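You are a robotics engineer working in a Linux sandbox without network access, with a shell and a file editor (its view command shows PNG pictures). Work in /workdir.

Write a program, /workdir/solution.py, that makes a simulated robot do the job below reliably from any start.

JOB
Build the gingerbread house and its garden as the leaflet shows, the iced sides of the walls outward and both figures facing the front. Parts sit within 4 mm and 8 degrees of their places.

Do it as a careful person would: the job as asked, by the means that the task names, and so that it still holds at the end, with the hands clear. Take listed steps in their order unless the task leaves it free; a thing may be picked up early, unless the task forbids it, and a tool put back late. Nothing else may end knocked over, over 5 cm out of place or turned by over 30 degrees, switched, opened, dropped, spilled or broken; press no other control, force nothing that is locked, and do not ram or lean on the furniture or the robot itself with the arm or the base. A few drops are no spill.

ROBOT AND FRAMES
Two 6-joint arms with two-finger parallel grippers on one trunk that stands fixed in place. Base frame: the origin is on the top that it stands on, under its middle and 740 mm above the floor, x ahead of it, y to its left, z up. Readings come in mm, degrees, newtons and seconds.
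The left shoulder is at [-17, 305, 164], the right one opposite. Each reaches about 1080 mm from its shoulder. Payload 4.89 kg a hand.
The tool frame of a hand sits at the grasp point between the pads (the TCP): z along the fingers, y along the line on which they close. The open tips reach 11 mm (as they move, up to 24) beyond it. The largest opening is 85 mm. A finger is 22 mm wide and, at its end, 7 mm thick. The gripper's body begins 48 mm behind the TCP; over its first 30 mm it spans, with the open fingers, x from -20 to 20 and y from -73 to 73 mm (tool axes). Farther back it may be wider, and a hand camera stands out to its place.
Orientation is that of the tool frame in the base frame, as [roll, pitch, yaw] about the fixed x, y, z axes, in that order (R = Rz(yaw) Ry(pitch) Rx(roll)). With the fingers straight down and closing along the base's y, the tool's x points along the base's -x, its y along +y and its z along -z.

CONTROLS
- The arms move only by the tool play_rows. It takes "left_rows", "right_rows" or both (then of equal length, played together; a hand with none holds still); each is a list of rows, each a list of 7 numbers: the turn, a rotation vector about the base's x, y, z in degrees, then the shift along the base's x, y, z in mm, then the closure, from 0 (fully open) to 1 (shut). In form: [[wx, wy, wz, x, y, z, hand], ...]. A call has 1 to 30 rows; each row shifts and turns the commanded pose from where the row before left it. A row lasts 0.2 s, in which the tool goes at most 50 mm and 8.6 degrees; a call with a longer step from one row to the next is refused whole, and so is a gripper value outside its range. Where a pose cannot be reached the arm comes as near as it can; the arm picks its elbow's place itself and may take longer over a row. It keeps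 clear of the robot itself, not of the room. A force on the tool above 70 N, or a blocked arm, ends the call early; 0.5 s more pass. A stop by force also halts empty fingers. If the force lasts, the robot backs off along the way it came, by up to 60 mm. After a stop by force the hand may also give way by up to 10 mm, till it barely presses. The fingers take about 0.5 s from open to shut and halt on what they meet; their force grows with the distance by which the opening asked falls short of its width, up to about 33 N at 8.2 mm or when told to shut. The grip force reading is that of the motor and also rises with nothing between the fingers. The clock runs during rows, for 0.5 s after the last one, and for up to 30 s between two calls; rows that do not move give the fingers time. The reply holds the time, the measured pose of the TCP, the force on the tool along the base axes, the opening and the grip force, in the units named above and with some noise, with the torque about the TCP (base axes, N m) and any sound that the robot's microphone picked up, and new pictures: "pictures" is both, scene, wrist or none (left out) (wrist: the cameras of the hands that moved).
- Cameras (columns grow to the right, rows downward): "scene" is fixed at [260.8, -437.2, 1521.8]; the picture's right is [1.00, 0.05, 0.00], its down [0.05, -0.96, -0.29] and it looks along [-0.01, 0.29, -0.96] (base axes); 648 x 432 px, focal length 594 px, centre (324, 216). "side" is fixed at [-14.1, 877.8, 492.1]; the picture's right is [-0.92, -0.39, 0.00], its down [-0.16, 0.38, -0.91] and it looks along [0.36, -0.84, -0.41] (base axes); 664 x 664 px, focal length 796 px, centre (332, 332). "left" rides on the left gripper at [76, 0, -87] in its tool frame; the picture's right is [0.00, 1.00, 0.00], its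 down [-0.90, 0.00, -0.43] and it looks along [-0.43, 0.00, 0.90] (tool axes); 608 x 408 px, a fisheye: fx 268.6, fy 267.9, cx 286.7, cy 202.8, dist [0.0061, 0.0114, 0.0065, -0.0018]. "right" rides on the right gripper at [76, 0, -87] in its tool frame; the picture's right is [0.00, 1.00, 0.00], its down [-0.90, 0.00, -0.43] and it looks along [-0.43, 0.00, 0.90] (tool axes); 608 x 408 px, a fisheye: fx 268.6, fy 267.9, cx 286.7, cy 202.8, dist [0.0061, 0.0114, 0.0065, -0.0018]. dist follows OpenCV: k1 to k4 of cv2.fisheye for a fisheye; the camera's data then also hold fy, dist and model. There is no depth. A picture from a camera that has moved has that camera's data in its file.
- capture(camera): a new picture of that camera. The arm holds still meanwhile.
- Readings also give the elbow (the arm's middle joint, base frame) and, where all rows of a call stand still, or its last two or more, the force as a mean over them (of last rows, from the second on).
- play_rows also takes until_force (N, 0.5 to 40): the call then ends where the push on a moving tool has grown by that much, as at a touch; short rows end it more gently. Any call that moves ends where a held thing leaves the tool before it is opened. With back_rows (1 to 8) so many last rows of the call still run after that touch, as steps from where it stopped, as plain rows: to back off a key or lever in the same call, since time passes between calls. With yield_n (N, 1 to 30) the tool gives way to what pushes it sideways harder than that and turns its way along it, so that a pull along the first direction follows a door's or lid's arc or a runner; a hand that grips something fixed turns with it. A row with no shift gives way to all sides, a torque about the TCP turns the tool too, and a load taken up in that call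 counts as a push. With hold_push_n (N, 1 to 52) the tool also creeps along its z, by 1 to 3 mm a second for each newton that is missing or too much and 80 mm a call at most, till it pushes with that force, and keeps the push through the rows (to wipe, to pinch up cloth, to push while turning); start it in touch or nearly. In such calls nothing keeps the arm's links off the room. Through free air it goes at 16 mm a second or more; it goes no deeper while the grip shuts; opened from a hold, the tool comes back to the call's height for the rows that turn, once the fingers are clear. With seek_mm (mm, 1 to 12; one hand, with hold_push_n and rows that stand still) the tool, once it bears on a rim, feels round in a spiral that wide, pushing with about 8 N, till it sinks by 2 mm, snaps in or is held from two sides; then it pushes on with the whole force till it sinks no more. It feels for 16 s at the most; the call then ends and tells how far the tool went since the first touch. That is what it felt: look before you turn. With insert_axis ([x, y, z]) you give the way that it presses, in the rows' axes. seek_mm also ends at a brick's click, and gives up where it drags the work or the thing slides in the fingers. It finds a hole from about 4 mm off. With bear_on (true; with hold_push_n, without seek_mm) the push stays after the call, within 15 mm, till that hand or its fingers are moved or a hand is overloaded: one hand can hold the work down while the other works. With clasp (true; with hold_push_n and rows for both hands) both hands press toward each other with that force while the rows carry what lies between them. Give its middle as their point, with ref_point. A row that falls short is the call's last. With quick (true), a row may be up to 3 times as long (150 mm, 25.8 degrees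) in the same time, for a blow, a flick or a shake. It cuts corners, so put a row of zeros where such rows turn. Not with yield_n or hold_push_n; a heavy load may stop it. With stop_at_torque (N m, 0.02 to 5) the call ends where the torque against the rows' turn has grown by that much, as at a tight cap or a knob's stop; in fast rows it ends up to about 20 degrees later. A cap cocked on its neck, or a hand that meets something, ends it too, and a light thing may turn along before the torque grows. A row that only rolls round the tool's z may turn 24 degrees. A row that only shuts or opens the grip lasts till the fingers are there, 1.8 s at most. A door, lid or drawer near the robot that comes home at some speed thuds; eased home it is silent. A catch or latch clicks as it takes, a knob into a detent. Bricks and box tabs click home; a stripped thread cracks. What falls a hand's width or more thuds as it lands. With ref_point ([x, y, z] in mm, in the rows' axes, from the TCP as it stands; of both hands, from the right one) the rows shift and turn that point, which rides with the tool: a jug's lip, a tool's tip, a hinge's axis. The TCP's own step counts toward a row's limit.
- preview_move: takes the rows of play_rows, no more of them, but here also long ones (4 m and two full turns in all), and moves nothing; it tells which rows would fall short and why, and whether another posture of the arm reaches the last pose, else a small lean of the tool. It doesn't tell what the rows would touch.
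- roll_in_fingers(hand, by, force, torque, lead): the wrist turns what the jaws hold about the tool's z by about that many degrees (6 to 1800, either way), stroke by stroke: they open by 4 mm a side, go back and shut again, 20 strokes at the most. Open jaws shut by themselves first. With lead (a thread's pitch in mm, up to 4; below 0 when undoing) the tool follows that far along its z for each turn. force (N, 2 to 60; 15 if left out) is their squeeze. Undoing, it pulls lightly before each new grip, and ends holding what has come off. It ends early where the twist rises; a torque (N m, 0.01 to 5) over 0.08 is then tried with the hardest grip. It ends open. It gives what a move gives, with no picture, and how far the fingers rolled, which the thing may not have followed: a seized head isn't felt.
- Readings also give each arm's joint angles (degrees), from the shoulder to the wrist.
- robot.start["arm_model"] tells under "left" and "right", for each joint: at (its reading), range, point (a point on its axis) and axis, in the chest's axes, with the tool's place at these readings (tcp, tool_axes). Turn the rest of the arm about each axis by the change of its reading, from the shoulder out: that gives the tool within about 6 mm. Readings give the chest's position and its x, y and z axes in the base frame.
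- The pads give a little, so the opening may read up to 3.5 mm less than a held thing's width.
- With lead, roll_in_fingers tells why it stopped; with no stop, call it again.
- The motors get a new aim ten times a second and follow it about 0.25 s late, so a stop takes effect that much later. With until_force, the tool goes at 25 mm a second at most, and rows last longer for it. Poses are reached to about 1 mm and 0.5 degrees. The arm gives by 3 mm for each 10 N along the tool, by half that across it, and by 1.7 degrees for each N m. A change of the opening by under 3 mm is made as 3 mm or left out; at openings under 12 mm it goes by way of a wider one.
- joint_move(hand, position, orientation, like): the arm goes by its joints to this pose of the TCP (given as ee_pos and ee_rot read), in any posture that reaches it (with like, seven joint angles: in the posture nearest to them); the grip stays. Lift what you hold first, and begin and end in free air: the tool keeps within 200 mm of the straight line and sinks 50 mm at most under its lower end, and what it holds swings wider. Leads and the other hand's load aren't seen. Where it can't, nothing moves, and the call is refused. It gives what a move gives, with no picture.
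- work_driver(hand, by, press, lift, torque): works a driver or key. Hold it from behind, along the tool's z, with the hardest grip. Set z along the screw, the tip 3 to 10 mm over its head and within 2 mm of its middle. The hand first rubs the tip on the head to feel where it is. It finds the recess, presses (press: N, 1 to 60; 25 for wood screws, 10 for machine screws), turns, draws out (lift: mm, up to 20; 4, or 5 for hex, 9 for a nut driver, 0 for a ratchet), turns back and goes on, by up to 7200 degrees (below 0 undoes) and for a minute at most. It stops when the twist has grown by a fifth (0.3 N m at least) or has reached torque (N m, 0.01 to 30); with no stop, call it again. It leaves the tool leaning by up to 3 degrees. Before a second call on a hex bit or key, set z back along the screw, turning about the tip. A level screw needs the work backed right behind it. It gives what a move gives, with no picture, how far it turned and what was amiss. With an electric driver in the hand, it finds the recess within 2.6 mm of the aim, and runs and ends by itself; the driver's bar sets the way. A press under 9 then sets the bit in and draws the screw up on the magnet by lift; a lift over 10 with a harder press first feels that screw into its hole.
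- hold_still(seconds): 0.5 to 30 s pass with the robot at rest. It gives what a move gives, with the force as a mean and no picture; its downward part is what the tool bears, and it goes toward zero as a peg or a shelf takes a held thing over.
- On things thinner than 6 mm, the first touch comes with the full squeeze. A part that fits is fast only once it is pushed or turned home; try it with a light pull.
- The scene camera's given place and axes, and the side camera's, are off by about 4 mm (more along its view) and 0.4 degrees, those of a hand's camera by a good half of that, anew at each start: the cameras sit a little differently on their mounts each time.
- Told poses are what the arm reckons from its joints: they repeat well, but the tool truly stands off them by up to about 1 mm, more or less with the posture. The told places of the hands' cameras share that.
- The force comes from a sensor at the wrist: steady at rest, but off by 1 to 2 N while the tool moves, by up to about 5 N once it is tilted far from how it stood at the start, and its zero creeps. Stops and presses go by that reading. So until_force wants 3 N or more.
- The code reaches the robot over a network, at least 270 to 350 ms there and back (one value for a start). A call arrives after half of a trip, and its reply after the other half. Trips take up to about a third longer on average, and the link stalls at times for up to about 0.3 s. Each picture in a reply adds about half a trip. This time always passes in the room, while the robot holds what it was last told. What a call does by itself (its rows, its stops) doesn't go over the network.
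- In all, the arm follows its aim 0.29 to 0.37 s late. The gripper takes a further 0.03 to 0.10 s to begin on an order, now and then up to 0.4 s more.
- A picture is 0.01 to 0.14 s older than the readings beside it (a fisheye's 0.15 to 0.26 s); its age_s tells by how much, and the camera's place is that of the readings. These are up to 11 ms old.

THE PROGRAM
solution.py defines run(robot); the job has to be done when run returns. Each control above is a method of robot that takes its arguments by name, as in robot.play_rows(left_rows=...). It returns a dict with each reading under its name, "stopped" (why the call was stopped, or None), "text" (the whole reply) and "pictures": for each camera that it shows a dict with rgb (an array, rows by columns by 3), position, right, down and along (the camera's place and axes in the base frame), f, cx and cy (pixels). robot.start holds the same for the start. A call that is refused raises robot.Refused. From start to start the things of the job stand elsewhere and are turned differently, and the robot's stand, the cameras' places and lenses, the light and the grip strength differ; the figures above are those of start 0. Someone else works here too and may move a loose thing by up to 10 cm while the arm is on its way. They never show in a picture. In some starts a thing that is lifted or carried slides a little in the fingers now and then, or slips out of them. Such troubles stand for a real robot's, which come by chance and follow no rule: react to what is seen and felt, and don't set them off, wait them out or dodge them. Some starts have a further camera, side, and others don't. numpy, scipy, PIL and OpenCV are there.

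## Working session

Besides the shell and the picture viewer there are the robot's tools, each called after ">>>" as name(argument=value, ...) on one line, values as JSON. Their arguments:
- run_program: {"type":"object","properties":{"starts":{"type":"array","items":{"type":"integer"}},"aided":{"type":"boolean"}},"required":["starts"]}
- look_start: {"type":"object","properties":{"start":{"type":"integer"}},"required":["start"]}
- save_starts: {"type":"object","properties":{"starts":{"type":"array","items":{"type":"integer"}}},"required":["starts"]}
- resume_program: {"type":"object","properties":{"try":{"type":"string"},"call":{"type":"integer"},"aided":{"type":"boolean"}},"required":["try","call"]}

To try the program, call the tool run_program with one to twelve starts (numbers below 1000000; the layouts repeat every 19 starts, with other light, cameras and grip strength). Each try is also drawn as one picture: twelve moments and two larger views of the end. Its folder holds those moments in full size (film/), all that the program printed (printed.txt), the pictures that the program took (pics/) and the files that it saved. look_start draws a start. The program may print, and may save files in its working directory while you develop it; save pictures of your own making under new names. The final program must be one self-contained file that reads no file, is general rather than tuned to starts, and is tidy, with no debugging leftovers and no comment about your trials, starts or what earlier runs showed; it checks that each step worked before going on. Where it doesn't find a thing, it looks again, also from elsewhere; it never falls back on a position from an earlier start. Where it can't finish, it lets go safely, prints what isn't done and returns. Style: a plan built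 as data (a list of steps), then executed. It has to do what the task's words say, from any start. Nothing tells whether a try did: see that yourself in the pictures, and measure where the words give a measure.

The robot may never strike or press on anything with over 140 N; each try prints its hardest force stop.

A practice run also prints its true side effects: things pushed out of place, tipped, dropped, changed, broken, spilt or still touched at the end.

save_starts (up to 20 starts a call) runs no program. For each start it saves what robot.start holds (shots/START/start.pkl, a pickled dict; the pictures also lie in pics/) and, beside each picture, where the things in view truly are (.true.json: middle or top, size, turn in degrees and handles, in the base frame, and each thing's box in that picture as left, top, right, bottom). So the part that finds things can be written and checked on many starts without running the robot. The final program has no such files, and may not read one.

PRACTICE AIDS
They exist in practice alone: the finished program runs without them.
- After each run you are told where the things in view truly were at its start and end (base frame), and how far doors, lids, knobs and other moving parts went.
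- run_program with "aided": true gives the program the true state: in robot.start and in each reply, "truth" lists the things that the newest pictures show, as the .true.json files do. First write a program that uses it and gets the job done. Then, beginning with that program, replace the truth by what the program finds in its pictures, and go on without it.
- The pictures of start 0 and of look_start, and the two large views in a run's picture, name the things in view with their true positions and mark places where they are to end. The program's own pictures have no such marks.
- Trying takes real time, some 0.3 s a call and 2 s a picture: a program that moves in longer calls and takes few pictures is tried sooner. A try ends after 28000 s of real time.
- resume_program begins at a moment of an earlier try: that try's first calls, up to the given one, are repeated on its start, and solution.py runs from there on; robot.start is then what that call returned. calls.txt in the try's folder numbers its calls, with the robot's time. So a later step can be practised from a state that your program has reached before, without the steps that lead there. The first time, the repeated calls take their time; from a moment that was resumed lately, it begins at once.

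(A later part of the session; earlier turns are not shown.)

```bash
cd /workdir && cat src/35_search.py src/40_robot.py
```

```text
# ----------------------------------------------------------------------------
# Search: a thing is sought where the pictures show its colours and the known things don't explain them
# ----------------------------------------------------------------------------

WORK_AREA = np.array([[40.0, -620.0], [680.0, 720.0]])


def tones(rgb):
    """Brightness and two measures of hue, scaled so that like colours lie within about 1 of each other."""
    return np.log(np.asarray(rgb, np.float32) + 30) @ np.float32([[0.9, 6, 3], [0.9, -6, 3], [0.9, 0, -6]])


def commonest(samples):
    samples = samples[::len(samples) // 300 + 1]
    return samples[np.exp(-norm(samples[:, None] - samples) ** 2 * 3).sum(1).argmax()]


class Evidence:
    """How the colours of a picture differ from those of the known bodies, its colour cast aside."""

    def __init__(self, view, bodies):
        height, width = view.rgb.shape[:2]
        pixels = np.stack(np.meshgrid(np.arange(0.5, width, 2), np.arange(0.5, height, 2)), -1)
        drawn, depth, hidden = view.draw(bodies, pixels)
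        ground = view.camera[:2, 3] + view.rays(pixels)[..., :2] * depth[..., None]
        usable = ~hidden & view.shows(pixels) & ((ground > WORK_AREA[0]) & (ground < WORK_AREA[1])).all(-1)
        expected, seen = tones(drawn), tones(view.colours(pixels))
        areas = [(drawn == colour).all(-1) & usable for colour in (WOOD, TEAL, SNOW)]
        casts = [(area, commonest((seen - expected)[area])) for area in areas if np.count_nonzero(area) > 200]
        lit = expected + (np.mean([cast for _, cast in casts], axis=0) if casts else 0)
        for area, cast in casts:
            lit[area] = expected[area] + cast
        self.expected, lit, depth = (cv2.resize(image, (width, height), interpolation=cv2.INTER_NEAREST)
                                     for image in (expected, lit, depth))
        self.view, self.depth = view, np.minimum(depth + 8, view.robot_depth)
        seen = tones(cv2.GaussianBlur(view.rgb, (0, 0), 0.6))
        changes = np.array([seen - np.roll(lit, shift, (0, 1)) for shift in ((0, 0), (2, 0), (-2, 0), (0, 2), (0, -2))])
        self.change = unit(changes[0]) * norm(changes).min(0)[..., None]

    def at(self, points, colour):
        """How much the picture speaks for a new thing of this colour at the points, and whether it shows them."""
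        pixels = self.view.project(points)
        shown = self.view.shows(pixels) & (norm(points - self.view.camera[:3, 3]) < look_up(self.depth, pixels))
        change, wanted = look_up(self.change, pixels), tones(colour) - look_up(self.expected, pixels)
        size = np.clip(2 * (norm(change) - 0.3) / (norm(wanted) + 0.2), 0, 1)
        cosine = np.maximum((unit(change) * unit(wanted)).sum(-1), 0)
        return (size * (1.25 * cosine ** 4 - 0.25) - 0.3) * shown, shown


def family_of(body, bodies):
    return [body, *(other for other in bodies if body in other.chain()[1:])]


def skin(family, count=130):
    """Points, colours and signs: on the upper side of these bodies, and round them, where the colour should end."""
    random = np.random.default_rng(0)
    T, shape = family[0].world, family[0].shape

    def seen_through(targets, rays):
        origins = targets - 400 * rays
        casts = [body.shape.cast(apply(inv(body.world), origins), rays @ body.world[:3, :3]) for body in family]
        depths, _, colours = map(np.array, zip(*casts))
        first, index = depths.argmin(0), np.arange(len(rays))
        return depths[first, index] - 400, colours[first, index]

    inner = random.uniform(shape.low - 2, shape.high + 2, (2 * count, 3))
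    rim = random.normal(random.choice(shape.balls[:, :3], 4 * count), 1 + shape.radius / 40)
    targets = apply(T, random.permutation(np.concatenate([inner, rim])))
    rays = unit(random.normal([0, 0, -1], [0.3, 0.3, 0], targets.shape))
    depths, colours = seen_through(targets, rays)
    hit = np.flatnonzero(depths < np.inf)[:count]
    points, colours = targets[hit] + depths[hit, None] * rays[hit], colours[hit]

    around = apply(T, random.choice(shape.balls[:, :3], 20 * count))
    around += (6 + shape.radius / 20) * unit(random.normal(0, [1, 1, 0], around.shape))
    for ray in unit([(0.3, 0, -1), (-0.3, 0, -1), (0, 0.3, -1), (0, -0.3, -1)]):
        around = around[np.isinf(seen_through(around, np.tile(ray, (len(around), 1)))[0])]
    around = around[:2 * count // 3]
    colours = np.concatenate([colours, colours[norm(around[:, None] - points).argmin(1)]])
    return np.concatenate([points, around]), colours, np.repeat([1, -1], [len(points), len(around)])


def candidates(evidence, body, bodies, rests, yaws, area, count):
    """The likeliest poses of the body: one of its resting poses, turned, and shifted to a point of the area."""
    pitch = float(np.clip(body.shape.radius / 18, 2.5, 9))
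    margin = int(2 * body.shape.radius / pitch) + 6
    xs, ys = (np.arange(-margin, int((high - low) / pitch) + 1 + margin) * pitch + low for low, high in area.T)
    grid = np.stack([*np.meshgrid(xs, ys, indexing="ij"), np.zeros((len(xs), len(ys)))], -1)

    @functools.cache
    def plan_view(level, colour):
        values, shown = np.sum([e.at(grid + level * pitch * UP, colour) for e in evidence], axis=0)
        return (values / (shown + 0.3)).astype(np.float32)

    found = []
    for rest in rests:
        body.put(rest)
        points, colours, signs = skin(family_of(body, bodies))
        for yaw in np.arange(*yaws, 6 if body.shape.radius > 60 else 12):
            cells = np.round(apply(pose(yaw=yaw), points) / pitch).astype(int)
            score = sum(sign * plan_view(k, tuple(colour))[margin + i:i - margin, margin + j:j - margin]
                        for (i, j, k), colour, sign in zip(cells, colours, signs)) / len(cells)
            for _ in range(3):
                i, j = np.unravel_index(score.argmax(), score.shape)
                found.append((score[i, j], pose(xs[margin + i], ys[margin + j], yaw=yaw) @ rest))
                score[max(i - 8, 0):i + 9, max(j - 8, 0):j + 9] = -9
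    best = []
    for score, T in sorted(found, key=lambda item: -item[0]):
        if len(best) < count and not any(body.shape.alike(T, other, 12, 25) for other in best):
            best.append(T)
    return best


def search(views, bodies, body, rests, play, yaws=(0, 360), area=WORK_AREA, count=6):
    """Puts the body where it fits the pictures best, if it fits well anywhere. Returns whether it does."""
    family = family_of(body, bodies)
    known = [other for other in bodies if other not in family]
    evidence = [Evidence(view, known) for view in views]
    before = body.local, body.parent

    def tried(T):
        body.put(T)
        match = fit(views, known + family, family, {body: play}, (9, 6, 4, 2.5, 1.5))[body]
        points, colours, signs = skin(family)
        values, shown = np.sum([e.at(points[signs > 0], colours[signs > 0]) for e in evidence], axis=(0, 2))
        return match.share + 0.7 * values / (shown + 10), body.local

    results = sorted(map(tried, candidates(evidence, body, bodies, rests, yaws, area, count)), key=lambda r: -r[0])
    score, T = max([results[0], *(tried(T) for _, T in results[:2])], key=lambda result: result[0])
    body.local, body.parent = (T, None) if score > 0.6 else before
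    return score > 0.6


# ----------------------------------------------------------------------------
# The robot: kinematics, and rows of (x, y, z, radius) balls that stand for its parts
# ----------------------------------------------------------------------------

SHOULDER = np.array([60.0, 420.0, 164.0])
UPPER_ARM, FOREARM, WRIST_OFFSET, WRIST_LINK, HAND_LENGTH = 425.0, 392.0, 134.0, 100.0, 242.0
JOINT_LOW = np.array([-160.0, -85.0, 20.0, -55.0, 22.0, -168.0])
JOINT_HIGH = np.array([160.0, 100.0, 161.0, 262.0, 158.0, 168.0])
CAMERA_MOUNT = pose(76, 0, -87.4, -25.5, 0, 90)
WIDE_OPEN = 85.0


def about(axis, degrees):
    """A stack of rotation matrices about one axis."""
    c, s = np.cos(np.radians(degrees)), np.sin(np.radians(degrees))
    R = np.tile(np.eye(3), (len(c), 1, 1))
    i, j = (axis + 1) % 3, (axis + 2) % 3
    R[:, i, i], R[:, i, j], R[:, j, i], R[:, j, j] = c, -s, s, c
    return R


def joints_at(side, tools):
    """Joint angles for a stack of tool poses; not a number where a pose is out of reach."""
    mirror = np.diag([1.0, side, 1.0, 1.0])
    tools = mirror @ np.reshape(tools, (-1, 4, 4)) @ mirror
    wrist = tools[:, :3, 3] - HAND_LENGTH * tools[:, :3, 2] - SHOULDER
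    with np.errstate(invalid="ignore"):
        swing = np.degrees(np.arctan2(wrist[:, 1], wrist[:, 0]) + np.arcsin(WRIST_OFFSET / norm(wrist[:, :2])))
        swing = (swing + 180) % 360 - 180
        back = about(2, -swing)
        R, wrist = back @ tools[:, :3, :3], np.einsum("kij,kj->ki", back, wrist)
        lean, bend = np.degrees(np.arctan2(-R[:, 0, 2], -R[:, 2, 2])), np.degrees(np.arccos(-R[:, 1, 2]))
        wrist = wrist - WRIST_LINK * about(1, lean)[:, :, 0]
        elbow = np.arccos((wrist[:, 0] ** 2 + wrist[:, 2] ** 2 - UPPER_ARM ** 2 - FOREARM ** 2) / (2 * UPPER_ARM * FOREARM))
        lift = np.arctan2(wrist[:, 0], wrist[:, 2]) - np.arctan2(FOREARM * np.sin(elbow), UPPER_ARM + FOREARM * np.cos(elbow))
        rest = about(0, 90 - bend) @ about(1, -lean) @ R @ FINGERS_DOWN[:3, :3]
        lift, elbow, roll = np.degrees([lift, elbow, np.arctan2(rest[:, 1, 0], rest[:, 0, 0])])
        joints = np.stack([-swing, lift, elbow, lift + elbow - lean, bend, roll], axis=1)
        joints[~((joints > JOINT_LOW) & (joints < JOINT_HIGH)).all(1)] = np.nan
    return joints


def skeleton(side, joints):
    """The corner points of the arm, from its foot to its hand, and the tool's pose, for a stack of joint angles."""
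    swing, lift, elbow, wrist, bend, roll = np.reshape(joints, (-1, 6)).T
    plane = about(2, -swing)
    across = plane[:, :, 1]
    leaned = plane @ about(1, lift + elbow - wrist)
    R = leaned @ about(0, bend - 90) @ about(2, roll) @ FINGERS_DOWN[:3, :3]
    links = [0 * across + SHOULDER * [1, 1, 0], 0 * across + SHOULDER * UP, -138 * across,
             UPPER_ARM * (plane @ about(1, lift))[:, :, 2], 131 * across,
             FOREARM * (plane @ about(1, lift + elbow))[:, :, 2], (7 - WRIST_OFFSET) * across,
             WRIST_LINK * leaned[:, :, 0], 115 * R[:, :, 2]]
    points = np.cumsum(np.stack(links, axis=1), axis=1)
    tools = np.tile(np.eye(4), (len(R), 1, 1))
    tools[:, :3, :3], tools[:, :3, 3] = R, points[:, -2] + HAND_LENGTH * R[:, :, 2]
    mirror = np.diag([1.0, side, 1.0, 1.0])
    return points * [1, side, 1], mirror @ tools @ mirror


def rod(a, b, radius, count):
    return np.c_[np.linspace(a, b, count), np.full(count, radius)]


def carried(poses, balls):
    """The balls, riding with each of a stack of poses."""
    centres = balls[:, :3] @ np.swapaxes(poses[:, :3, :3], 1, 2) + poses[:, None, :3, 3]
    return np.concatenate([centres, np.broadcast_to(balls[:, 3:], (*centres.shape[:2], 1))], axis=2)


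LINK_RADII = np.array([72.0, 72.0, 56.0, 68.0, 50.0, 52.0, 52.0, 46.0])
LINK_COUNTS = np.array([4, 4, 12, 4, 12, 4, 4, 5])
LINK_OF_BALL = np.repeat(np.arange(8), LINK_COUNTS)
ALONG_LINK = np.concatenate([np.linspace(0, 1, count) for count in LINK_COUNTS])[:, None]
MAST = np.concatenate([rod((-70, 0, 60), (45, 0, 60), 45, 5), rod((-30, 0, 90), (-180, 0, 800), 26, 28),
                       rod((-130, -40, 850), (-130, 40, 850), 75, 3)])


def link_balls(points):
    centres = points[:, LINK_OF_BALL] * (1 - ALONG_LINK) + points[:, LINK_OF_BALL + 1] * ALONG_LINK
    return np.concatenate([centres, np.broadcast_to(LINK_RADII[LINK_OF_BALL, None], (*centres.shape[:2], 1))], axis=2)


def closure_for(opening):
    return float(np.interp(opening, [0, 8.9, 25.1, 42.4, 85.2], [1, 0.9, 0.7, 0.5, 0]))


@functools.lru_cache(maxsize=32)
def hand_balls(opening):
    """The gripper and its camera in the tool frame."""
    half, tip = opening / 2, finger_reach(opening)
    finger = [rod((x, half + 3.5, tip - 3.5), (x, half + 3.5, tip - 34), 3.6, 7) for x in (-7.7, -2.6, 2.6, 7.7)]
    knee = np.interp(opening, [9, 25, 85], [56.5, 59.5, 66]), np.interp(opening, [9, 25, 85], [-65, -70, -88])
    for x in (-1, 1):
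        finger += [rod((3.5 * x, half + 7, tip - 12), (4 * x, half + 7, tip - 38), 6.5, 6),
                   rod((6 * x, half + 15, tip - 48), (6 * x, half + 24, tip - 51), 6.8, 3),
                   rod((6 * x, half + 26, tip - 55), (9 * x, *knee), 7.5, 8),
                   rod((12 * x, half + 8, tip - 47), (12 * x, 14, -58), 8.0, 5)]
    finger = np.concatenate(finger)
    return np.concatenate([finger, finger * [1, -1, 1, 1], rod((0, -48, -74), (0, 48, -74), 15, 2),
                           rod((0, -22, -72), (0, 22, -72), 24, 4), rod((0, 0, -108), (0, 0, -130), 42, 2),
                           rod((-38, 0, -94), (-38, 0, -112), 22, 2), rod((40, 0, -120), (68, 0, -112), 14, 3),
                           rod((78, -4, -99), (78, 4, -99), 22, 2)])


def hand_bulk(opening):
    """A coarse and generous cover of the same."""
    return np.concatenate([rod((0, -opening / 2, -4), (0, opening / 2, -4), 27, 3), rod((0, -40, -62), (0, 40, -62), 38, 3),
                           rod((-15, 0, -105), (62, 0, -105), 42, 3)])


def room_among(balls, bodies, enough=30.0):
    """For each of a stack of sets of balls, the room that it keeps from the table and the bodies."""
    room = np.minimum((balls[..., 2] - balls[..., 3]).min(1), enough)
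    owner, balls = np.repeat(np.arange(len(balls)), balls.shape[1]), balls.reshape(-1, 4)

    def outside(points, box):
        return norm(np.maximum(np.maximum(box.low - points, points - box.high), 0))

    low = balls[:, 2] - balls[:, 3]
    for body in bodies:
        T = body.world
        index = np.flatnonzero(low < apply(T, body.shape.middle)[2] + body.shape.radius + enough)
        points = apply(inv(T), balls[index, :3])
        near = outside(points, body.shape) - balls[index, 3] < enough
        points, index = points[near], index[near]
        for solid in body.shape.solids if len(index) else ():
            if solid.hard:
                distance = outside(points, solid)
                near = np.flatnonzero(distance - balls[index, 3] < room[owner[index]])
                beyond = (points[near] @ solid.planes[:, :3].T + solid.planes[:, 3]).max(1)
                np.minimum.at(room, owner[index[near]], np.maximum(distance[near], beyond) - balls[index[near], 3])
    return room


def room_between(these, those):
    """The same for two stacks of sets of balls."""
    offsets = these[:, :, None, :3] - those[:, None, :, :3]
    return (norm(offsets) - these[:, :, None, 3] - those[:, None, :, 3]).min((1, 2))
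```

```bash
cd /workdir && cat src/50_arm.py src/60_scene.py
```

```text
# ----------------------------------------------------------------------------
# An arm: its readings, its moves and its camera
# ----------------------------------------------------------------------------

TRAVEL_ROOM = 12.0
SELF_ROOM = 15.0


class Setback(Exception):
    """Something did not go as planned, so that the step has to be begun anew."""


def efforts(tools, step, turn):
    """How many rows each stretch between successive poses needs."""
    turns = Rotation.from_matrix(tools[1:, :3, :3] @ np.swapaxes(tools[:-1, :3, :3], 1, 2)).magnitude()
    return np.maximum(norm(np.diff(tools[:, :3, 3], axis=0)) / step, np.degrees(turns) / turn)


def straight(start, end, fractions):
    turn = Rotation.from_matrix(end[:3, :3] @ start[:3, :3].T).as_rotvec()
    tools = np.tile(start, (len(fractions), 1, 1))
    tools[:, :3, :3] = Rotation.from_rotvec(np.outer(fractions, turn)).as_matrix() @ start[:3, :3]
    tools[:, :3, 3] += np.outer(fractions, end[:3, 3] - start[:3, 3])
    return tools


def eased(effort):
    """The fractions of a move after each row, with a soft start and a soft end."""
    speeds = np.r_[0.25, 0.6, np.ones(max(math.ceil(effort - 1.8), 0)), 0.6, 0.25, 0.08, 0]
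    return np.cumsum(speeds) / speeds.sum()


def facing(target, ray, distance, roll, above=12):
    """The tool pose whose camera sees the target along this ray, some degrees above the middle of its picture."""
    level = unit(np.cross(ray, [-0.01, 0.0, 1.0]))
    T = np.eye(4)
    T[:3] = np.c_[level, np.cross(ray, level), ray, target - distance * ray]
    return T @ pose(yaw=roll) @ pose(roll=-above) @ inv(CAMERA_MOUNT)


class Arm:
    def __init__(self, robot, name, obstacles):
        self.robot, self.name, self.obstacles = robot, name, obstacles
        self.side = 1 if name == "left" else -1
        self.rest = pose(330, 600 * self.side, 400) @ FINGERS_DOWN
        self.mount = Body("mount", local=CAMERA_MOUNT)
        self.random = np.random.default_rng(0)
        self.other = self.load = self.grasp = None
        self.told, self.hand = np.eye(4), Body("hand", local=np.eye(4))
        self.read(robot.start)
        self.closure = closure_for(self.opening)

    @property
    def tool(self):
        """The tool's pose: the one that is told, with what the last pictures corrected."""
        return self.hand.local

    def assume(self, tool):
        """Gives the hand a new frame, so that earlier pictures keep theirs."""
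        self.hand = Body("hand", local=tool)
        if self.load:
            self.load.parent = self.hand

    def read(self, reply):
        told = pose(*reply[f"{self.name}_ee_pos"], *reply[f"{self.name}_ee_rot"])
        self.assume(self.tool @ inv(self.told) @ told)
        self.told = told
        self.joints = np.delete(reply[f"{self.name}_joint angles"], 2)
        self.opening = reply[f"{self.name}_grip_width"]

    def holds(self):
        return self.load is not None and -4.5 < self.opening - self.grasp.width < 2.5

    def balls(self):
        links = link_balls(skeleton(self.side, self.joints)[0])
        return np.concatenate([links[0], carried(self.tool[None], hand_balls(self.opening))[0]])

    def bulk(self, joints, opening=None):
        """A cover of the arm, the hand and its load that no other part of the robot should enter."""
        points, tools = skeleton(self.side, joints)
        hand = hand_bulk(self.opening if opening is None else opening)
        if self.load:
            outline = self.load.shape.balls[::len(self.load.shape.balls) // 16 + 1] + [0, 0, 0, 14]
            hand = np.concatenate([hand, carried(self.load.local[None], outline)[0]])
        return np.concatenate([link_balls(points)[:, LINK_OF_BALL > 0] + [0, 0, 0, SELF_ROOM], carried(tools, hand)], axis=1)

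    def room(self, joints, opening, ignore=(), alone=False, with_load=True):
        """The room that the arm keeps from everything, for a stack of joint angles."""
        joints = np.reshape(joints, (-1, 6))
        room, valid = np.full(len(joints), -np.inf), ~np.isnan(joints).any(1)
        if not valid.any():
            return room
        points, tools = skeleton(self.side, joints[valid])
        links, bulk, hand = link_balls(points), self.bulk(joints[valid], opening), hand_balls(opening)
        if self.load and with_load:
            hand = np.concatenate([hand, carried(self.load.local[None], self.load.shape.balls)[0]])
        balls = np.concatenate([links[:, LINK_OF_BALL > 2], carried(tools, hand)], axis=1)
        bodies = [body for body in self.obstacles if body is not self.load and body not in ignore]
        hands = bulk[:, np.count_nonzero(LINK_OF_BALL):]
        wrist = np.concatenate([links[:, LINK_OF_BALL > 6], hands], axis=1)
        others = self.other.bulk(joints_at(-self.side, self.other.rest) if alone else self.other.joints)
        room[valid] = np.min([room_among(balls, bodies), room_between(bulk, MAST[None]), room_between(bulk, others),
                              room_between(wrist, links[:, LINK_OF_BALL < 3]) - SELF_ROOM,
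                              room_between(hands, links[:, LINK_OF_BALL == 4]) - SELF_ROOM], axis=0)
        return room

    def play(self, tools, **options):
        """Takes the tool through these poses, one a row. Returns why it was stopped, if it was."""
        tools = np.concatenate([self.tool[None], tools])
        turns = Rotation.from_matrix(tools[1:, :3, :3] @ np.swapaxes(tools[:-1, :3, :3], 1, 2)).as_rotvec(degrees=True)
        rows = np.c_[turns, np.diff(tools[:, :3, 3], axis=0), np.full(len(turns), self.closure)].tolist()
        for first in range(0, len(rows), 30):
            reply = self.robot.play_rows(**{f"{self.name}_rows": rows[first:first + 30]}, **options)
            self.read(reply)
            if self.load and not self.holds():
                raise Setback(f"the {self.load.name} has slipped out of the fingers")
            if reply["stopped"]:
                return reply["stopped"]
        return None

    def arrive(self, tools):
        stopped = self.play(tools)
        distance, angle = gap(self.tool, tools[-1])
        if stopped or distance > 4 or angle > 2:
            raise Setback(f"the {self.name} arm did not arrive ({stopped or 'it fell short'})")

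    def move(self, goal, step=30.0):
        self.arrive(straight(self.tool, goal, eased(efforts(np.array([self.tool, goal]), step, 6.0)[0])))

    def feel(self, goals, force=5.0, step=2.5):
        """Goes slowly through the goals and stops at a touch. Returns by how much it fell short of the last."""
        corners = np.array([self.tool, *goals])
        counts = np.ceil(efforts(corners, step, 2.0) + 1e-6)
        tools = [straight(a, b, np.arange(1, count + 1) / count) for a, b, count in zip(corners, goals, counts)]
        self.play(np.concatenate(tools), until_force=force)
        return gap(self.tool, goals[-1])[0]

    def grip(self, opening):
        self.closure = closure_for(opening)
        self.play(np.array([self.tool] * 3))

    def route(self, goal, opening):
        """A free way to the goal as stretches of joint angles, or None."""
        end = joints_at(self.side, goal)[0]
        start_room, end_room = self.room([self.joints, end], opening)
        if end_room < 0:
            return None
        needed = min(TRAVEL_ROOM, start_room - 1, end_room - 1)
        detours = [[]] + [[shifted(self.told, up * UP), shifted(goal, down * UP)]
                          for up, down in ((60, 60), (140, 0), (0, 140), (140, 140), (260, 260))]
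        for _ in range(60):
            middle = straight(self.told, goal, [0.5])[0]
            detours.append([shifted(T, self.random.normal([0, 0, 120], spread))
                            for T, spread in ((self.told, 50), (middle, 130), (goal, 50))])
        for detour in detours:
            corners = [self.joints, *(q for q in joints_at(self.side, detour) if not np.isnan(q[0])), end]
            stretches = [np.linspace(a, b, int(efforts(skeleton(self.side, np.linspace(a, b, 9))[1], 9, 3).sum()) + 2)
                         for a, b in zip(corners, corners[1:])]
            joints = np.concatenate(stretches)
            if all(self.room(joints[first::4], opening).min() > needed for first in (0, 2, 1, 3) if first < len(joints)):
                return stretches
        return None

    def room_to_other(self, joints, other_joints):
        return room_between(self.bulk(joints), self.other.bulk(other_joints).reshape(1, -1, 4))

    def claim(self, tools):
        """Sends the other arm off if it is in the way of these poses."""
        if not self.room_to_other(joints_at(self.side, tools), self.other.joints).min() > TRAVEL_ROOM:
            self.other.travel(self.other.rest, insist=False)

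    def travel(self, goal, opening=None, insist=True):
        """Goes to the goal through free air. With `insist`, the other arm makes way if it has to."""
        widest = max(opening or 0, self.opening)
        stretches = self.route(goal, widest)
        if stretches is None and insist:
            self.other.travel(self.other.rest, insist=False)
            stretches = self.route(goal, widest)
        if stretches is None:
            raise Setback(f"there is no free way for the {self.name} arm")
        joints = np.concatenate(stretches)
        effort = np.r_[0, np.cumsum(efforts(skeleton(self.side, joints)[1], 42, 7.5) + 1e-6)]
        rows = np.stack([np.interp(eased(effort[-1]) * effort[-1], effort, q) for q in joints.T], axis=1)
        self.assume(self.told)
        if opening is not None:
            self.closure = closure_for(opening)
        self.arrive(skeleton(self.side, rows)[1])

    def look(self):
        picture = self.robot.capture(camera=self.name)["pictures"][self.name]
        return View(picture, self.hand, self.mount, np.concatenate([self.balls(), self.other.balls(), MAST]))


# ----------------------------------------------------------------------------
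# The scene: what stands where, and how it is found
# ----------------------------------------------------------------------------

HAND_SLOP = (0.35, 0.35, 0.35, 0.08, 0.08, 0.08)
MOUNT_PLAY = (3, 3, 3, 0.2, 0.2, 0.2)
LEVEL_PLAY = (10, 10, 0, 0, 0, 5)
NUDGE = (1.5, 1.5, 0.1, 0.03, 0.03, 0.6)
SURVEY_HEIGHT = 480.0
SURVEY_SPOTS = [(280, 430, 0), (280, -230, 0), (380, 0, 180), (380, 190, 180)]


def ray_from(azimuth, elevation):
    return -pose(pitch=-elevation, yaw=azimuth)[:3, 0]


SIGHT_RAYS = np.array([ray_from(a, e) for e in (22, 33, 45, 58, 72) for a in range(0, 360, 15)])
VANTAGES = np.array(list(itertools.product(range(len(SIGHT_RAYS)), (170, 205, 245, 300), range(0, 360, 45), (10, 24))))
VANTAGE_TOOLS = np.array([facing(np.zeros(3), SIGHT_RAYS[index], *rest) for index, *rest in VANTAGES])


def part_of(kind, local=None, parent=None):
    return Body(kind.name, kind.shape, local, parent, kind)


class Scene:
    def __init__(self, robot):
        self.bodies = []
        self.arms = left, right = Arm(robot, "left", self.bodies), Arm(robot, "right", self.bodies)
        left.other, right.other = right, left
        self.random = np.random.default_rng(0)
        self.board = Body("board", board_shape())
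        self.leaflet = Body("leaflet", leaflet_shape())
        self.trays = {side: Body("tray", tray_shape(side)) for side in (-1, 1)}
        self.parts = []
        for side, tray in self.trays.items():
            racked = {"gable": GABLE, "wall": WALL, "forked": FORKED, "pointed": POINTED, "fence": FENCE,
                      "figure": SNOWMAN if side > 0 else MAN}
            self.parts += [part_of(racked[name], pose(side * x, y, TRAY_TOP), tray) for name, (x, y, _) in RACKS.items()]
        self.parts += map(part_of, (ROOF, ROOF, STICK, ORANGE_LOLLIPOP, PURPLE_LOLLIPOP))

    def measure(self, views, play, also=(), reaches=(7, 4, 2.5, 1.5)):
        """Fits the bodies in `play`, and the hands with them; the bodies in `also` serve as landmarks."""
        hands = {frame: HAND_SLOP for frame in [*(view.hand for view in views), *(arm.hand for arm in self.arms)]}
        return fit(views, self.bodies, [*play, *also], {**hands, **play}, reaches)

    def overview(self, spread=0.0):
        """Pictures of the whole table from above, taken by the hands that are empty."""
        views = []
        for x, y, roll in SURVEY_SPOTS:
            target = self.random.normal([x, y, 0], [spread, spread, 0])
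            ray = unit(self.random.normal(-UP, spread / 300))
            for arm in sorted(self.arms, key=lambda arm: arm.side * (100 - y)):
                goal = facing(target, ray, SURVEY_HEIGHT - spread, roll)
                if not arm.load and arm.room(joints_at(arm.side, goal), WIDE_OPEN, alone=True)[0] > 0:
                    arm.travel(goal, WIDE_OPEN)
                    views.append(arm.look())
                    break
        return views

    def seek(self, views, body):
        """Searches the pictures for the body: first where such a thing is likeliest, then everywhere."""
        area, facing_robot = WORK_AREA.copy(), (-132, -47)
        if body.kind:
            rests = [shifted(rest, level * UP) for rest in body.kind.rests for level in (0, TRAY_TOP + 1)]
            return search(views, self.bodies, body, rests, np.multiply(body.kind.play, 1.5))
        if body is self.leaflet:
            area[0, 0] = 300
        elif body is not self.board:
            area[int(body is self.trays[1]), 1] = self.board.world[1, 3]
        likeliest = [] if body is self.board else [(facing_robot, area)]
        return any(search(views, self.bodies, body, [pose()], LEVEL_PLAY, *where)
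                   for where in [*likeliest, ((0, 360), WORK_AREA)])

    def survey(self, views):
        """Brings all that isn't in a hand up to date from these pictures. Returns what they don't show."""
        lost = []
        held = [arm.load for arm in self.arms]
        for body in [self.board, *self.trays.values(), self.leaflet, *self.parts]:
            if body in held or body.chain()[-1] in lost:
                continue
            if body in self.bodies:
                before = body.local
                play = np.multiply(body.kind.play, 0.5) if body.kind else np.multiply(NUDGE, 3)
                if not fit(views, self.bodies, [body], {body: play})[body].missing:
                    body.local = before if body.parent else body.local
                    continue
                body.local = before
            newcomers = [other for other in family_of(body, self.parts) if other not in self.bodies]
            self.bodies += newcomers
            if not self.seek(views, body):
                lost.append(body)
                self.bodies[:] = [other for other in self.bodies if other not in newcomers]
                if body is self.board:
                    break
            elif body is self.board:
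                mounts = {arm.mount: MOUNT_PLAY for arm in self.arms if arm.mount.local is CAMERA_MOUNT}
                fit(views, self.bodies, [body], {body: np.multiply(NUDGE, 2), **mounts})
        return lost

    def take_stock(self):
        """Looks the table over, from new places as long as something is not found."""
        unknown = Body("unknown", Shape([block((100, 800), (-700, 700), (0, 275), ROOM)]), pose())
        for attempt in range(4):
            self.bodies += [] if self.leaflet in self.bodies else [unknown]
            views = self.overview(spread=min(30 * attempt, 50))
            self.bodies[:] = [body for body in self.bodies if body is not unknown]
            lost = self.survey(views)
            if not lost:
                return views
        raise Setback("not found: " + ", ".join(body.name for body in lost))

    def calibrate(self, views):
        """Finds how the cameras sit on the hands, from close pictures of the board."""
        corners = apply(self.board.world, list(itertools.product((-110, 0, 110), (-80, 0, 80), [RAIL_TOP + 2])))
        for arm in self.arms:
            arm.other.travel(arm.other.rest)
            eyes = []
            for _ in range(3):
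                views.append(self.watch(arm, corners, eyes))
                eyes.append(views[-1].camera[:3, 3])
        for _ in range(2):
            things = {body: np.multiply(NUDGE, 2) for body in (self.board, *self.trays.values())}
            hands = {view.hand: HAND_SLOP for view in views}
            fit(views, self.bodies, things, {**things, **hands, **{arm.mount: MOUNT_PLAY for arm in self.arms}})

    def sight(self, points, eyes, blockers, subject):
        """How much each of the sight rays tells of the points, besides what is seen from the given eyes."""
        middle = points.mean(0)
        toward = unit(middle - 230 * SIGHT_RAYS[:, None] - points).reshape(-1, 3)
        origins = np.tile(points, (len(SIGHT_RAYS), 1)) + 5 * toward
        along = toward @ blockers[:, :3].T - (toward * origins).sum(1)[:, None]
        beside = (blockers[:, :3] ** 2).sum(1) - 2 * origins @ blockers[:, :3].T + (origins ** 2).sum(1)[:, None] - along ** 2
        clear = ~((along > 0) & (along < 200) & (beside < blockers[:, 3] ** 2)).any(1)
        for body in self.bodies:
            if body is not subject:
                clear &= body.shape.cast(apply(inv(body.world), origins), toward @ body.world[:3, :3])[0] > 230
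        worth = []
        for ray, seen in zip(SIGHT_RAYS, clear.reshape(len(SIGHT_RAYS), -1)):
            offsets = np.cross(points - middle, ray) * seen[:, None]
            spread = np.linalg.svd(offsets, compute_uv=False) @ [1, 2, 0] * math.sqrt(seen.mean())
            worth.append(spread * min([0.8, *(norm(np.cross(ray, unit(middle - eye))) for eye in eyes)]))
        return np.array(worth) / (max(worth) + 1e-9)

    def watch(self, arm, points, eyes=(), subject=None, busy=None):
        """Takes a picture of the points from a good side, clear of the poses that the other hand is `busy` in."""
        tools = VANTAGE_TOOLS.copy()
        tools[:, :3, 3] += points.mean(0)
        joints = joints_at(arm.side, tools)
        index, distance, _, _ = VANTAGES.T
        score = self.sight(points, eyes, arm.other.balls(), subject)[index] * (185 / distance) ** 0.7
        score *= 1 - np.abs(joints - arm.joints).max(1) / 1200
        order = np.argsort(-score)[:np.count_nonzero(score > 0)]
        others = np.vstack([arm.other.joints, *(() if busy is None else joints_at(arm.other.side, busy))])
        tries = 0
        for batch in np.array_split(order, len(order) // 80 + 1):
            batch = batch[arm.room_to_other(joints[batch], others[~np.isnan(others[:, 0])]) > TRAVEL_ROOM]
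            for choice in batch[arm.room(joints[batch], WIDE_OPEN) > TRAVEL_ROOM + 4][:2]:
                tries += 1
                if tries <= 8 and arm.route(tools[choice], WIDE_OPEN):
                    arm.travel(tools[choice], WIDE_OPEN, insist=False)
                    return arm.look()
        raise Setback(f"the {arm.name} hand finds no place to look from")
```

```bash
cd /workdir && cat src/70_work.py dev/rec.py dev/fake.py dev/build.sh dev/lib.py
```

```text
# ----------------------------------------------------------------------------
# The work: choosing a grasp, picking a part up and setting it down
# ----------------------------------------------------------------------------

FAR, NEAR = 90.0, 36.0
LIFT = 45.0
PICK_GAP, RELEASE_GAP = 16.0, 9.0
LEAST_ROOM = 0.8


def backed(tools, distance):
    return tools @ pose(z=-distance)


def raised(tools, height):
    return pose(z=height) @ tools


def tilt_of(tools):
    return np.degrees(np.arccos(np.clip(-tools[..., 2, 2], -1, 1)))


def pick_stroke(tools):
    """The poses that a pick passes through, as a stack of stacks."""
    return np.array([tools, *(backed(tools, d) for d in (12, NEAR, FAR)), raised(tools, 15), raised(tools, LIFT)])


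def place_stroke(step, board, holds):
    """The same for setting down. `holds` are tool poses relative to the part at its place."""
    way = [board.world @ step.place @ pose(*point) @ holds for point in step.way]
    midway = (way[0] + way[-1]) / 2
    return np.array([way[-1], midway, way[0], raised(way[0], LIFT), *(backed(way[-1], d) for d in (15, LIFT))])


class Builder(Scene):
    def __init__(self, robot):
        super().__init__(robot)
        self.placed = {}

    def stroke_cost(self, arm, stroke, opening, ignore=()):
        """How much each of the strokes is disliked for its tilt and for want of room; infinite where it won't do."""
        joints = joints_at(arm.side, stroke).reshape(len(stroke), -1, 6)
        room = np.where(np.abs(joints - joints[0]).max((0, 2)) < 60, np.inf, -np.inf)
        for stage in joints:
            hopeful = np.flatnonzero(room > LEAST_ROOM)
            for batch in np.array_split(hopeful, len(hopeful) // 200 + 1):
                room[batch] = np.minimum(room[batch], arm.room(stage[batch], opening, ignore, alone=True, with_load=False))
        cost = (tilt_of(stroke[0]) / 45) ** 2 + 3 / np.clip(room, LEAST_ROOM, 8)
        return np.where(room > LEAST_ROOM, cost + norm(stroke[0, :, :2, 3] - SHOULDER[:2] * [1, arm.side]) / 600, np.inf)

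    def best_turn(self, arm, step, part, grasp):
        """The cost and the best of the like ways to turn the part at its place, if it is held so."""
        turns = step.kind.shape.symmetries[::len(step.kind.shape.symmetries) // 24 or 1]
        costs = self.stroke_cost(arm, place_stroke(step, self.board, turns @ grasp.tool), grasp.width + RELEASE_GAP, [part])
        costs[1:] += 0.3 if len(turns) == 2 else 0
        return costs.min(), turns[costs.argmin()]

    def choose(self, step, shuffle):
        """The arm, the part and the grasp that suit the step best."""
        place, picks = self.board.world @ step.place, []
        for part, arm in itertools.product(self.parts, self.arms):
            if part.kind is step.kind and part not in self.placed.values():
                grasps = step.kind.grasps
                tools = np.array([grasp.tool for grasp in grasps])
                costs = self.stroke_cost(arm, pick_stroke(part.world @ tools), grasps[0].width + PICK_GAP)
                costs += [grasp.cost + self.random.uniform(0, shuffle) for grasp in grasps]
                costs += norm(part.world[:3, 3] - place[:3, 3]) / 600
                picks += [(cost + (tilt / 45) ** 2, cost, arm, part, grasp)
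                          for cost, tilt, grasp in zip(costs, tilt_of(place @ tools), grasps) if cost < np.inf]
        options = ((cost + self.best_turn(arm, step, part, grasp)[0], arm, part, grasp)
                   for _, cost, arm, part, grasp in sorted(picks, key=lambda pick: pick[0]))
        options = list(itertools.islice((option for option in options if option[0] < np.inf), 25))
        if not options:
            raise Setback(f"there is no way to bring the {step.kind.name} to its place")
        return min(options, key=lambda option: option[0])[1:]

    def pick(self, arm, part, grasp):
        arm.claim(pick_stroke(part.world @ grasp.tool))
        arm.travel(backed(part.world @ grasp.tool, FAR), grasp.width + PICK_GAP)
        ground = {body: NUDGE for body in (self.board, *self.trays.values())
                  if norm(body.world[:2, 3] - part.world[:2, 3]) < 220}
        views = []
        for distance in (NEAR, NEAR):
            views.append(arm.look())
            before = part.world
            match = self.measure(views, {**ground, part: part.kind.play})[part]
            if not match.good or gap(before, part.world)[0] > 10:
                raise Setback(f"the {part.name} is not where it was")
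            arm.move(backed(part.world @ grasp.tool, distance))
        if arm.feel([part.world @ grasp.tool], step=4) > 2:
            raise Setback(f"the fingers met something on their way to the {part.name}")
        arm.grip(0)
        arm.load, arm.grasp = part, grasp
        part.put(part.world, arm.hand)
        part.local[1, 3] = inv(grasp.tool)[1, 3]
        if not arm.holds():
            raise Setback(f"the fingers did not get hold of the {part.name}")
        arm.move(raised(arm.tool, LIFT), step=15)

    def check_load(self, arm, views):
        """Measures how the held part sits in the fingers and over the board."""
        part = arm.load
        landmarks = [other for other in self.placed.values() if norm(other.world[:3, 3] - part.world[:3, 3]) < 130]
        matches = self.measure(views, {self.board: NUDGE, part: part.kind.slide}, landmarks, (10, 6, 4, 2.5, 1.5))
        if not matches[self.board].good:
            raise Setback("the board is not where it was")
        if not matches[part].good:
            raise Setback(f"the {part.name} does not sit in the fingers as it did")

    def set_down(self, arm, step):
        part, observer = arm.load, arm.other
        cost, turn = self.best_turn(arm, step, part, Grasp(inv(part.local), arm.grasp.width, 0))

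        def tool_for(point):
            return self.board.world @ step.place @ pose(*point) @ turn @ inv(part.local)

        stroke = place_stroke(step, self.board, turn @ inv(part.local))
        arm.claim(stroke)
        arm.travel(raised(tool_for(step.way[0]), LIFT))
        arm.move(raised(tool_for(step.way[0]), 15))
        outline = part.shape.balls[::len(part.shape.balls) // 25 + 1, :3]
        points = np.concatenate([apply(tool_for(point) @ part.local, outline) for point in (step.way[0], step.way[-1])])
        views = [arm.look()]
        for _ in range(step.kind.looks):
            views.append(self.watch(observer, points, [view.camera[:3, 3] for view in views], part, stroke))
        self.check_load(arm, views)
        for _ in range(3):
            arm.move(tool_for(step.way[0]), step=10)
            self.check_load(arm, [arm.look(), observer.look()])
            distance, angle = gap(arm.tool, tool_for(step.way[0]))
            if distance > 1.5 or angle > 1.5:
                continue
            arm.move(tool_for(step.way[0]), step=10)
            arm.feel([tool_for(point) for point in step.way[1:]])
            self.check_load(arm, [arm.look(), observer.look()])
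            if part.shape.alike(part.world, self.board.world @ step.place @ pose(*step.way[-1]), 2.2, 3):
                break
            arm.move(shifted(arm.tool, tool_for(step.way[0])[:3, 3] - tool_for(step.way[-1])[:3, 3]), step=10)
        else:
            raise Setback(f"the {part.name} does not go into its place")
        self.let_go(arm)
        part.put(self.board.world @ step.place @ turn, self.board)
        arm.move(backed(arm.tool, LIFT), step=15)
        match = self.measure([arm.look(), observer.look()], {self.board: NUDGE, part: part.kind.play})[part]
        if not match.good or not part.shape.alike(part.local, step.place, 3, 6):
            raise Setback(f"the {part.name} did not stay in its place")
        self.placed[step] = part

    def let_go(self, arm):
        arm.load.put(arm.load.world)
        arm.load = None
        arm.grip(arm.grasp.width + RELEASE_GAP)

    def carry_out(self, step, attempt):
        arm = next((arm for arm in self.arms if arm.load), None)
        if arm is None:
            arm, part, grasp = self.choose(step, shuffle=0.7 * attempt)
            self.pick(arm, part, grasp)
        self.set_down(arm, step)

    def recover(self):
        for arm in self.arms:
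            if arm.load and not arm.holds():
                self.let_go(arm)
            if arm.room(arm.joints, arm.opening)[0] < TRAVEL_ROOM:
                arm.move(raised(arm.tool, LIFT) if arm.load else backed(arm.tool, LIFT), step=15)
        self.take_stock()


def run(robot):
    builder = Builder(robot)
    for arm in builder.arms:
        arm.move(raised(arm.tool, max(380 - arm.tool[2, 3], 0)))
    builder.calibrate(builder.take_stock())
    for step in PLAN:
        for attempt in range(3):
            try:
                builder.carry_out(step, attempt)
                break
            except Setback as setback:
                print(f"{step.name}: {setback}")
                builder.recover()
    for arm in builder.arms:
        arm.travel(arm.rest)


import pickle, time, traceback
np.set_printoptions(suppress=True, linewidth=200)
def show6(T):
    return np.r_[T[:3,3],Rotation.from_matrix(T[:3,:3]).as_euler('xyz',degrees=True)].round(1)
class Recorder:
    def __init__(self, robot):
        self._r = robot; self.Refused = robot.Refused; self.start = robot.start; self.log = [('start', {}, self.strip(robot.start))]; self.wall = {}
    def strip(self, r):
        r = dict(r)
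        if 'pictures' in r: r['pictures'] = {c: {k: v for k, v in p.items() if k != 'rgb'} for c, p in r['pictures'].items()}
        return r
    def __getattr__(self, name):
        def call(**kw):
            t = time.time(); r = getattr(self._r, name)(**kw); self.log.append((name, kw, self.strip(r)))
            w = self.wall.setdefault(name, [0, 0]); w[0] += 1; w[1] += time.time() - t
            if r.get('stopped') and 'until_force' not in kw: print('   [call', len(self.log) - 1, 'stopped:', r['stopped'], ']')
            return r
        return call
_run = run
def run(robot):
    global REC
    REC = Recorder(robot); t = time.time()
    try:
        _run(REC)
    except Exception:
        print(traceback.format_exc())
    finally:
        pickle.dump(REC.log, open('rec.pkl', 'wb'))
        print('wall %.0f cpu %.0f' % (time.time() - t, time.process_time()), {k: (v[0], round(v[1])) for k, v in REC.wall.items()})
# planning-only test: true world = stored survey, vision stubbed
exec(open('/workdir/dev/lib.py').read())
class Fake:
    class Refused(Exception): pass
    def __init__(s,n):
        s.start=pickle.load(open(f'/workdir/shots/{n}/start.pkl','rb')); s.r=dict(s.start); s.T={h:pose(*s.r[h+'_ee_pos'],*s.r[h+'_ee_rot']) for h in('left','right')}; s.rows=0; s.width=7
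    def play_rows(s,**kw):
        for h,sd in (('left',1),('right',-1)):
            for row in kw.get(h+'_rows',[]):
                assert norm(row[:3])<8.6 and norm(row[3:6])<50,row
                s.T[h][:3,:3]=Rotation.from_rotvec(row[:3],degrees=True).as_matrix()@s.T[h][:3,:3]; s.T[h][:3,3]+=row[3:6]; s.rows+=1
                s.r[h+'_grip_width']=s.width if row[6]==1 else float(np.interp(row[6],[0,.5,.7,.9,1],[85.2,42.4,25.1,8.9,0]))
            s.r[h+'_ee_pos']=s.T[h][:3,3].copy(); s.r[h+'_ee_rot']=Rotation.from_matrix(s.T[h][:3,:3]).as_euler('xyz',degrees=True); s.r[h+'_joint angles']=np.insert(joints_at(sd,s.T[h])[0],2,0)
        s.rows+=4
        return {**s.r,'stopped':None}
    def capture(s,camera): return s.start
def fit(views,bodies,shown,play,*a,**k): return {b:Match(90,100) for b in shown}
View.depth_of=lambda s,b:None
def fake_survey(self,views):
    if self.board in self.bodies: return []
    S=pickle.load(open(f'/workdir/tmp/surv{N}.pkl','rb')); g=lambda n:[T for m,T in S if m==n]
    self.board.local,=g('board'); self.leaflet.local,=g('leaflet'); self.trays[1].local,self.trays[-1].local=g('tray')
    for p,T in zip(self.parts[-5:],g('roof')+g('stick')+g('lolli')):
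        p.local=T
        if p.kind is ROOF: p.local=pose(*T[:2,3],8,yaw=heading(T))
        if p.kind is STICK: p.local=pose(*T[:2,3],13.7,yaw=heading(T))
    self.bodies+=[self.board,self.leaflet,*self.trays.values(),*self.parts]; return []
Scene.survey=fake_survey
_pick=Builder.pick; _set=Builder.set_down; _watch=Scene.watch
def pick(self,arm,part,grasp):
    F.width=grasp.width; T=part.world@grasp.tool; OUT.append(f'{part.name[:4]}:{arm.name[0].upper()}{tilt_of(T):.0f}'); _pick(self,arm,part,grasp)
def watch(self,arm,points,*a,**k):
    v=_watch(self,arm,points,*a,**k); d=v.camera[:3,3]-points.mean(0)
    if VERB: OUT.append(f'(d{norm(d):.0f} e{np.degrees(np.arcsin(d[2]/norm(d))):.0f})')
    return v
Builder.pick=pick; Scene.watch=watch
if __name__=='__main__':
  VERB='-v' in sys.argv
  for N in [int(a) for a in sys.argv[1:] if a!='-v']:
    F=Fake(N); OUT=[]; t=time.time()
    try: run(F)
    except Setback as e: print('FAILED',e)
    print(N,f'sim {F.rows*.2:.0f}s cpu {time.time()-t:.0f}',*OUT,flush=True)
#!/bin/bash
# usage: build.sh [extra files...]   (no args: the final program)
cd /workdir; cat src/*.py "$@" > solution.py; python3 -m py_compile solution.py && wc -l solution.py
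import sys, json, glob, pickle, os, time
for f in sorted(glob.glob('/workdir/src/*.py')):
    exec(compile(open(f).read(), f, 'exec'))
def loadpic(path):
    d=json.load(open(path[:-4]+'.json')); d['rgb']=cv2.imread(path)[...,::-1].copy(); return d
def pics(run,cam=''):
    return sorted(glob.glob(f'{run}/pics/*{cam}.png'))
def save(path,rgb): cv2.imwrite(path,np.ascontiguousarray(np.clip(rgb,0,255).astype(np.uint8)[...,::-1]))
def grid(ims,n):
    h=max(i.shape[0] for i in ims); w=max(i.shape[1] for i in ims)
    ims=[np.pad(i,((0,h-i.shape[0]),(0,w-i.shape[1]),(0,0))) for i in ims]
    while len(ims)%n: ims.append(np.zeros_like(ims[0]))
    return np.vstack([np.hstack(ims[i:i+n]) for i in range(0,len(ims),n)])
def rect(view,T,x0,x1,y0,y1,res,step=10,plane='xy'):
    u,v=np.meshgrid(np.arange(x0,x1,res),np.arange(y1,y0,-res))
    P=np.stack([u,v,0*u],-1) if plane=='xy' else np.stack([u,0*u,v],-1)
    px=view.project(apply(T,P)).astype(np.float32)
    im=np.clip(cv2.remap(view.rgb,px[...,0],px[...,1],cv2.INTER_CUBIC),0,255).astype(np.uint8)
    if step:
        for x in range(int(np.ceil(x0/step))*step,int(x1),step):
            a=int(round((x-x0)/res)); cv2.putText(im,str(x),(a-10,12),0,0.33,(0,0,0),1)
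            for y in range(int(np.floor(y1/step))*step,int(y0),-step): cv2.circle(im,(a,int(round((y1-y)/res))),1,(255,0,255),-1)
        for y in range(int(np.floor(y1/step))*step,int(y0),-step): cv2.putText(im,str(y),(2,int((y1-y)/res)+4),0,0.33,(0,0,0),1)
    return im
def overlay(view,bodies,show,k=3,crop=True,spacing=3.0,pad=15):
    im=np.clip(cv2.resize(view.rgb,None,fx=k,fy=k,interpolation=cv2.INTER_CUBIC),0,255).astype(np.uint8); allp=[]
    for b in show:
        e=Edges(view,b,bodies,spacing); e.match(1.5); px,_=e.locate(); allp.append(px)
        for p,w,m in zip(px,e.weights,e.misses()):
            q=((p+0.5)*k-0.5)*16
            cv2.circle(im,(int(q[0]),int(q[1])),16,(0,200,0) if w>0 and abs(m)<0.6 else (255,255,0) if w>0 else (255,0,255),-1,cv2.LINE_AA,4)
    allp=np.concatenate(allp)
    if crop and len(allp):
        lo=np.maximum(allp.min(0)-pad,0).astype(int)*k; hi=(allp.max(0)+pad).astype(int)*k; im=im[lo[1]:hi[1],lo[0]:hi[0]]
    return im
def render(view,bodies,s=1):
    h,w=view.rgb.shape[:2]; px=np.stack(np.meshgrid(np.arange(0,w,s),np.arange(0,h,s)),-1).astype(float)
    return view.draw(bodies,px)[0]
def show6(T): 
    return np.r_[T[:3,3],Rotation.from_matrix(T[:3,:3]).as_euler('xyz',degrees=True)].round(2)
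np.set_printoptions(suppress=True,linewidth=200)
def recorded(run):
    """the log of a run, with the pictures put back"""
    log=pickle.load(open(run+'/rec.pkl','rb'))
    for name,kw,r in log[1:]:
        pass
    files=[f for f in pics(run)][len(log[0][2]['pictures']):]; k=0
    for name,kw,r in log[1:]:
        for c,p in r.get('pictures',{}).items():
            assert c in files[k],(c,files[k]); p['file']=files[k]; k+=1
    return log
def withrgb(p): return {**p,'rgb':cv2.imread(p['file'])[...,::-1].copy()}
class _R: pass
def views_of(run,mounts=None):
    log=recorded(run); rb=_R(); rb.start=log[0][2]; L,R=Arm(rb,'left',[]),Arm(rb,'right',[]); L.other,R.other=R,L; A={'left':L,'right':R}; V=[]
    for i,(name,kw,r) in enumerate(log[1:],1):
        if name=='capture':
            a=A[kw['camera']]; v=View(withrgb(r['pictures'][a.name]),a.hand,a.mount,np.concatenate([a.balls(),a.other.balls(),MAST])); v.call=i; V.append(v)
        for a in A.values():
            if a.name+'_ee_pos' in r and a.name+'_rows' in kw: a.read(r)
    return V,A,log
def survey_run(s): return glob.glob(f'/workdir/runs/00[45]_start{s}')[0]
def fixed_view(p,balls=None):
    u,_,vt=np.linalg.svd(np.array([p['right'],p['down'],p['along']]).T); T=np.eye(4); T[:3,:3]=u@vt; T[:3,3]=p['position']
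    return View(p,Body('h',None,T),Body('m',None,np.eye(4)),MAST if balls is None else balls)
def shape_fit(P,make,items,names,reach=2.0,iters=3,extra=None,sigma=1.0):
    """items: (view, body, bodies, make-args)"""
    extra=extra or {}
    for it in range(iters+1):
        cache={}
        for v,b,bodies,arg in items:
            if arg not in cache:
                S=make(P,*arg); shape=Shape(S)
                cache[arg]=shape,np.array([(np.concatenate([t.points[s.edges[:,:2]] for s,t in zip(S,make({**P,n:P[n]+0.01},*arg))])-shape.ends)/0.01 for n in names])
            b.shape=cache[arg][0]
        if it==iters: break
        col={b:len(names)+6*i for i,b in enumerate(extra)}; N=len(names)+6*len(extra); Js=[];rs=[];ws=[]
        for v,b,bodies,arg in items:
            D=cache[arg][1]; e=Edges(v,b,bodies,3.0); e.match(reach); sl=e.slopes()
            d=D[:,e.edge,0]*(1-e.fraction[:,None])+D[:,e.edge,1]*e.fraction[:,None]
            J=np.zeros((len(e.points),N)); J[:,:len(names)]=np.einsum('pnk,nk->np',d,sl[0][1][:,:3])
            for l,j in sl:
                if l in col: J[:,col[l]:col[l]+6]+=j
            Js.append(J);rs.append(e.misses());ws.append(e.weights)
        J=np.concatenate(Js);r=np.concatenate(rs);w=np.concatenate(ws); x=np.zeros(N)
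        sp=np.maximum(np.concatenate([np.ones(len(names))*sigma,*extra.values()]),1e-4)
        for sc in (reach*.8,reach*.5,0.7,0.7):
            ww=w/(1+((r+J@x)/sc)**2)**2
            x=np.linalg.solve(J.T@(J*ww[:,None])+np.diag(sp**-2.),-J.T@(ww*r))
        for i,n in enumerate(names): P[n]+=x[i]
        for b in extra: b.local=b.local@twisted(x[col[b]:col[b]+6])
    print('fit',len(r),(w>0).mean().round(2),np.median(np.abs((r+J@x)[w>0])).round(3),{k:round(float(P[k]),1) for k in names})
def run3_views(idx):
    run='/workdir/runs/003_start17'; log=json.load(open(run+'/log.json')); P=pics(run)[4:]
    M={'left':Body('m',None,CAMERA_MOUNT@pose(2.08,.27,-3,-.14,0,-.14)),'right':Body('m',None,CAMERA_MOUNT@pose(1.87,1.14,3.09,-.11,-.09,.13))}
    def tool(i,h):
        k=h[0].upper(); T=np.eye(4);T[:3,3]=log[i][k][0];T[:3,:3]=log[i][k][1];return T
    V=[]
    for i in idx:
        balls=np.concatenate([carried(tool(i,h)[None],hand_balls(log[i][h[0].upper()][2]))[0] for h in M]); h=log[i]['cam']
        V.append(View(loadpic(P[i]),Body('h',None,tool(i,h)),M[h],balls))
    return V
```

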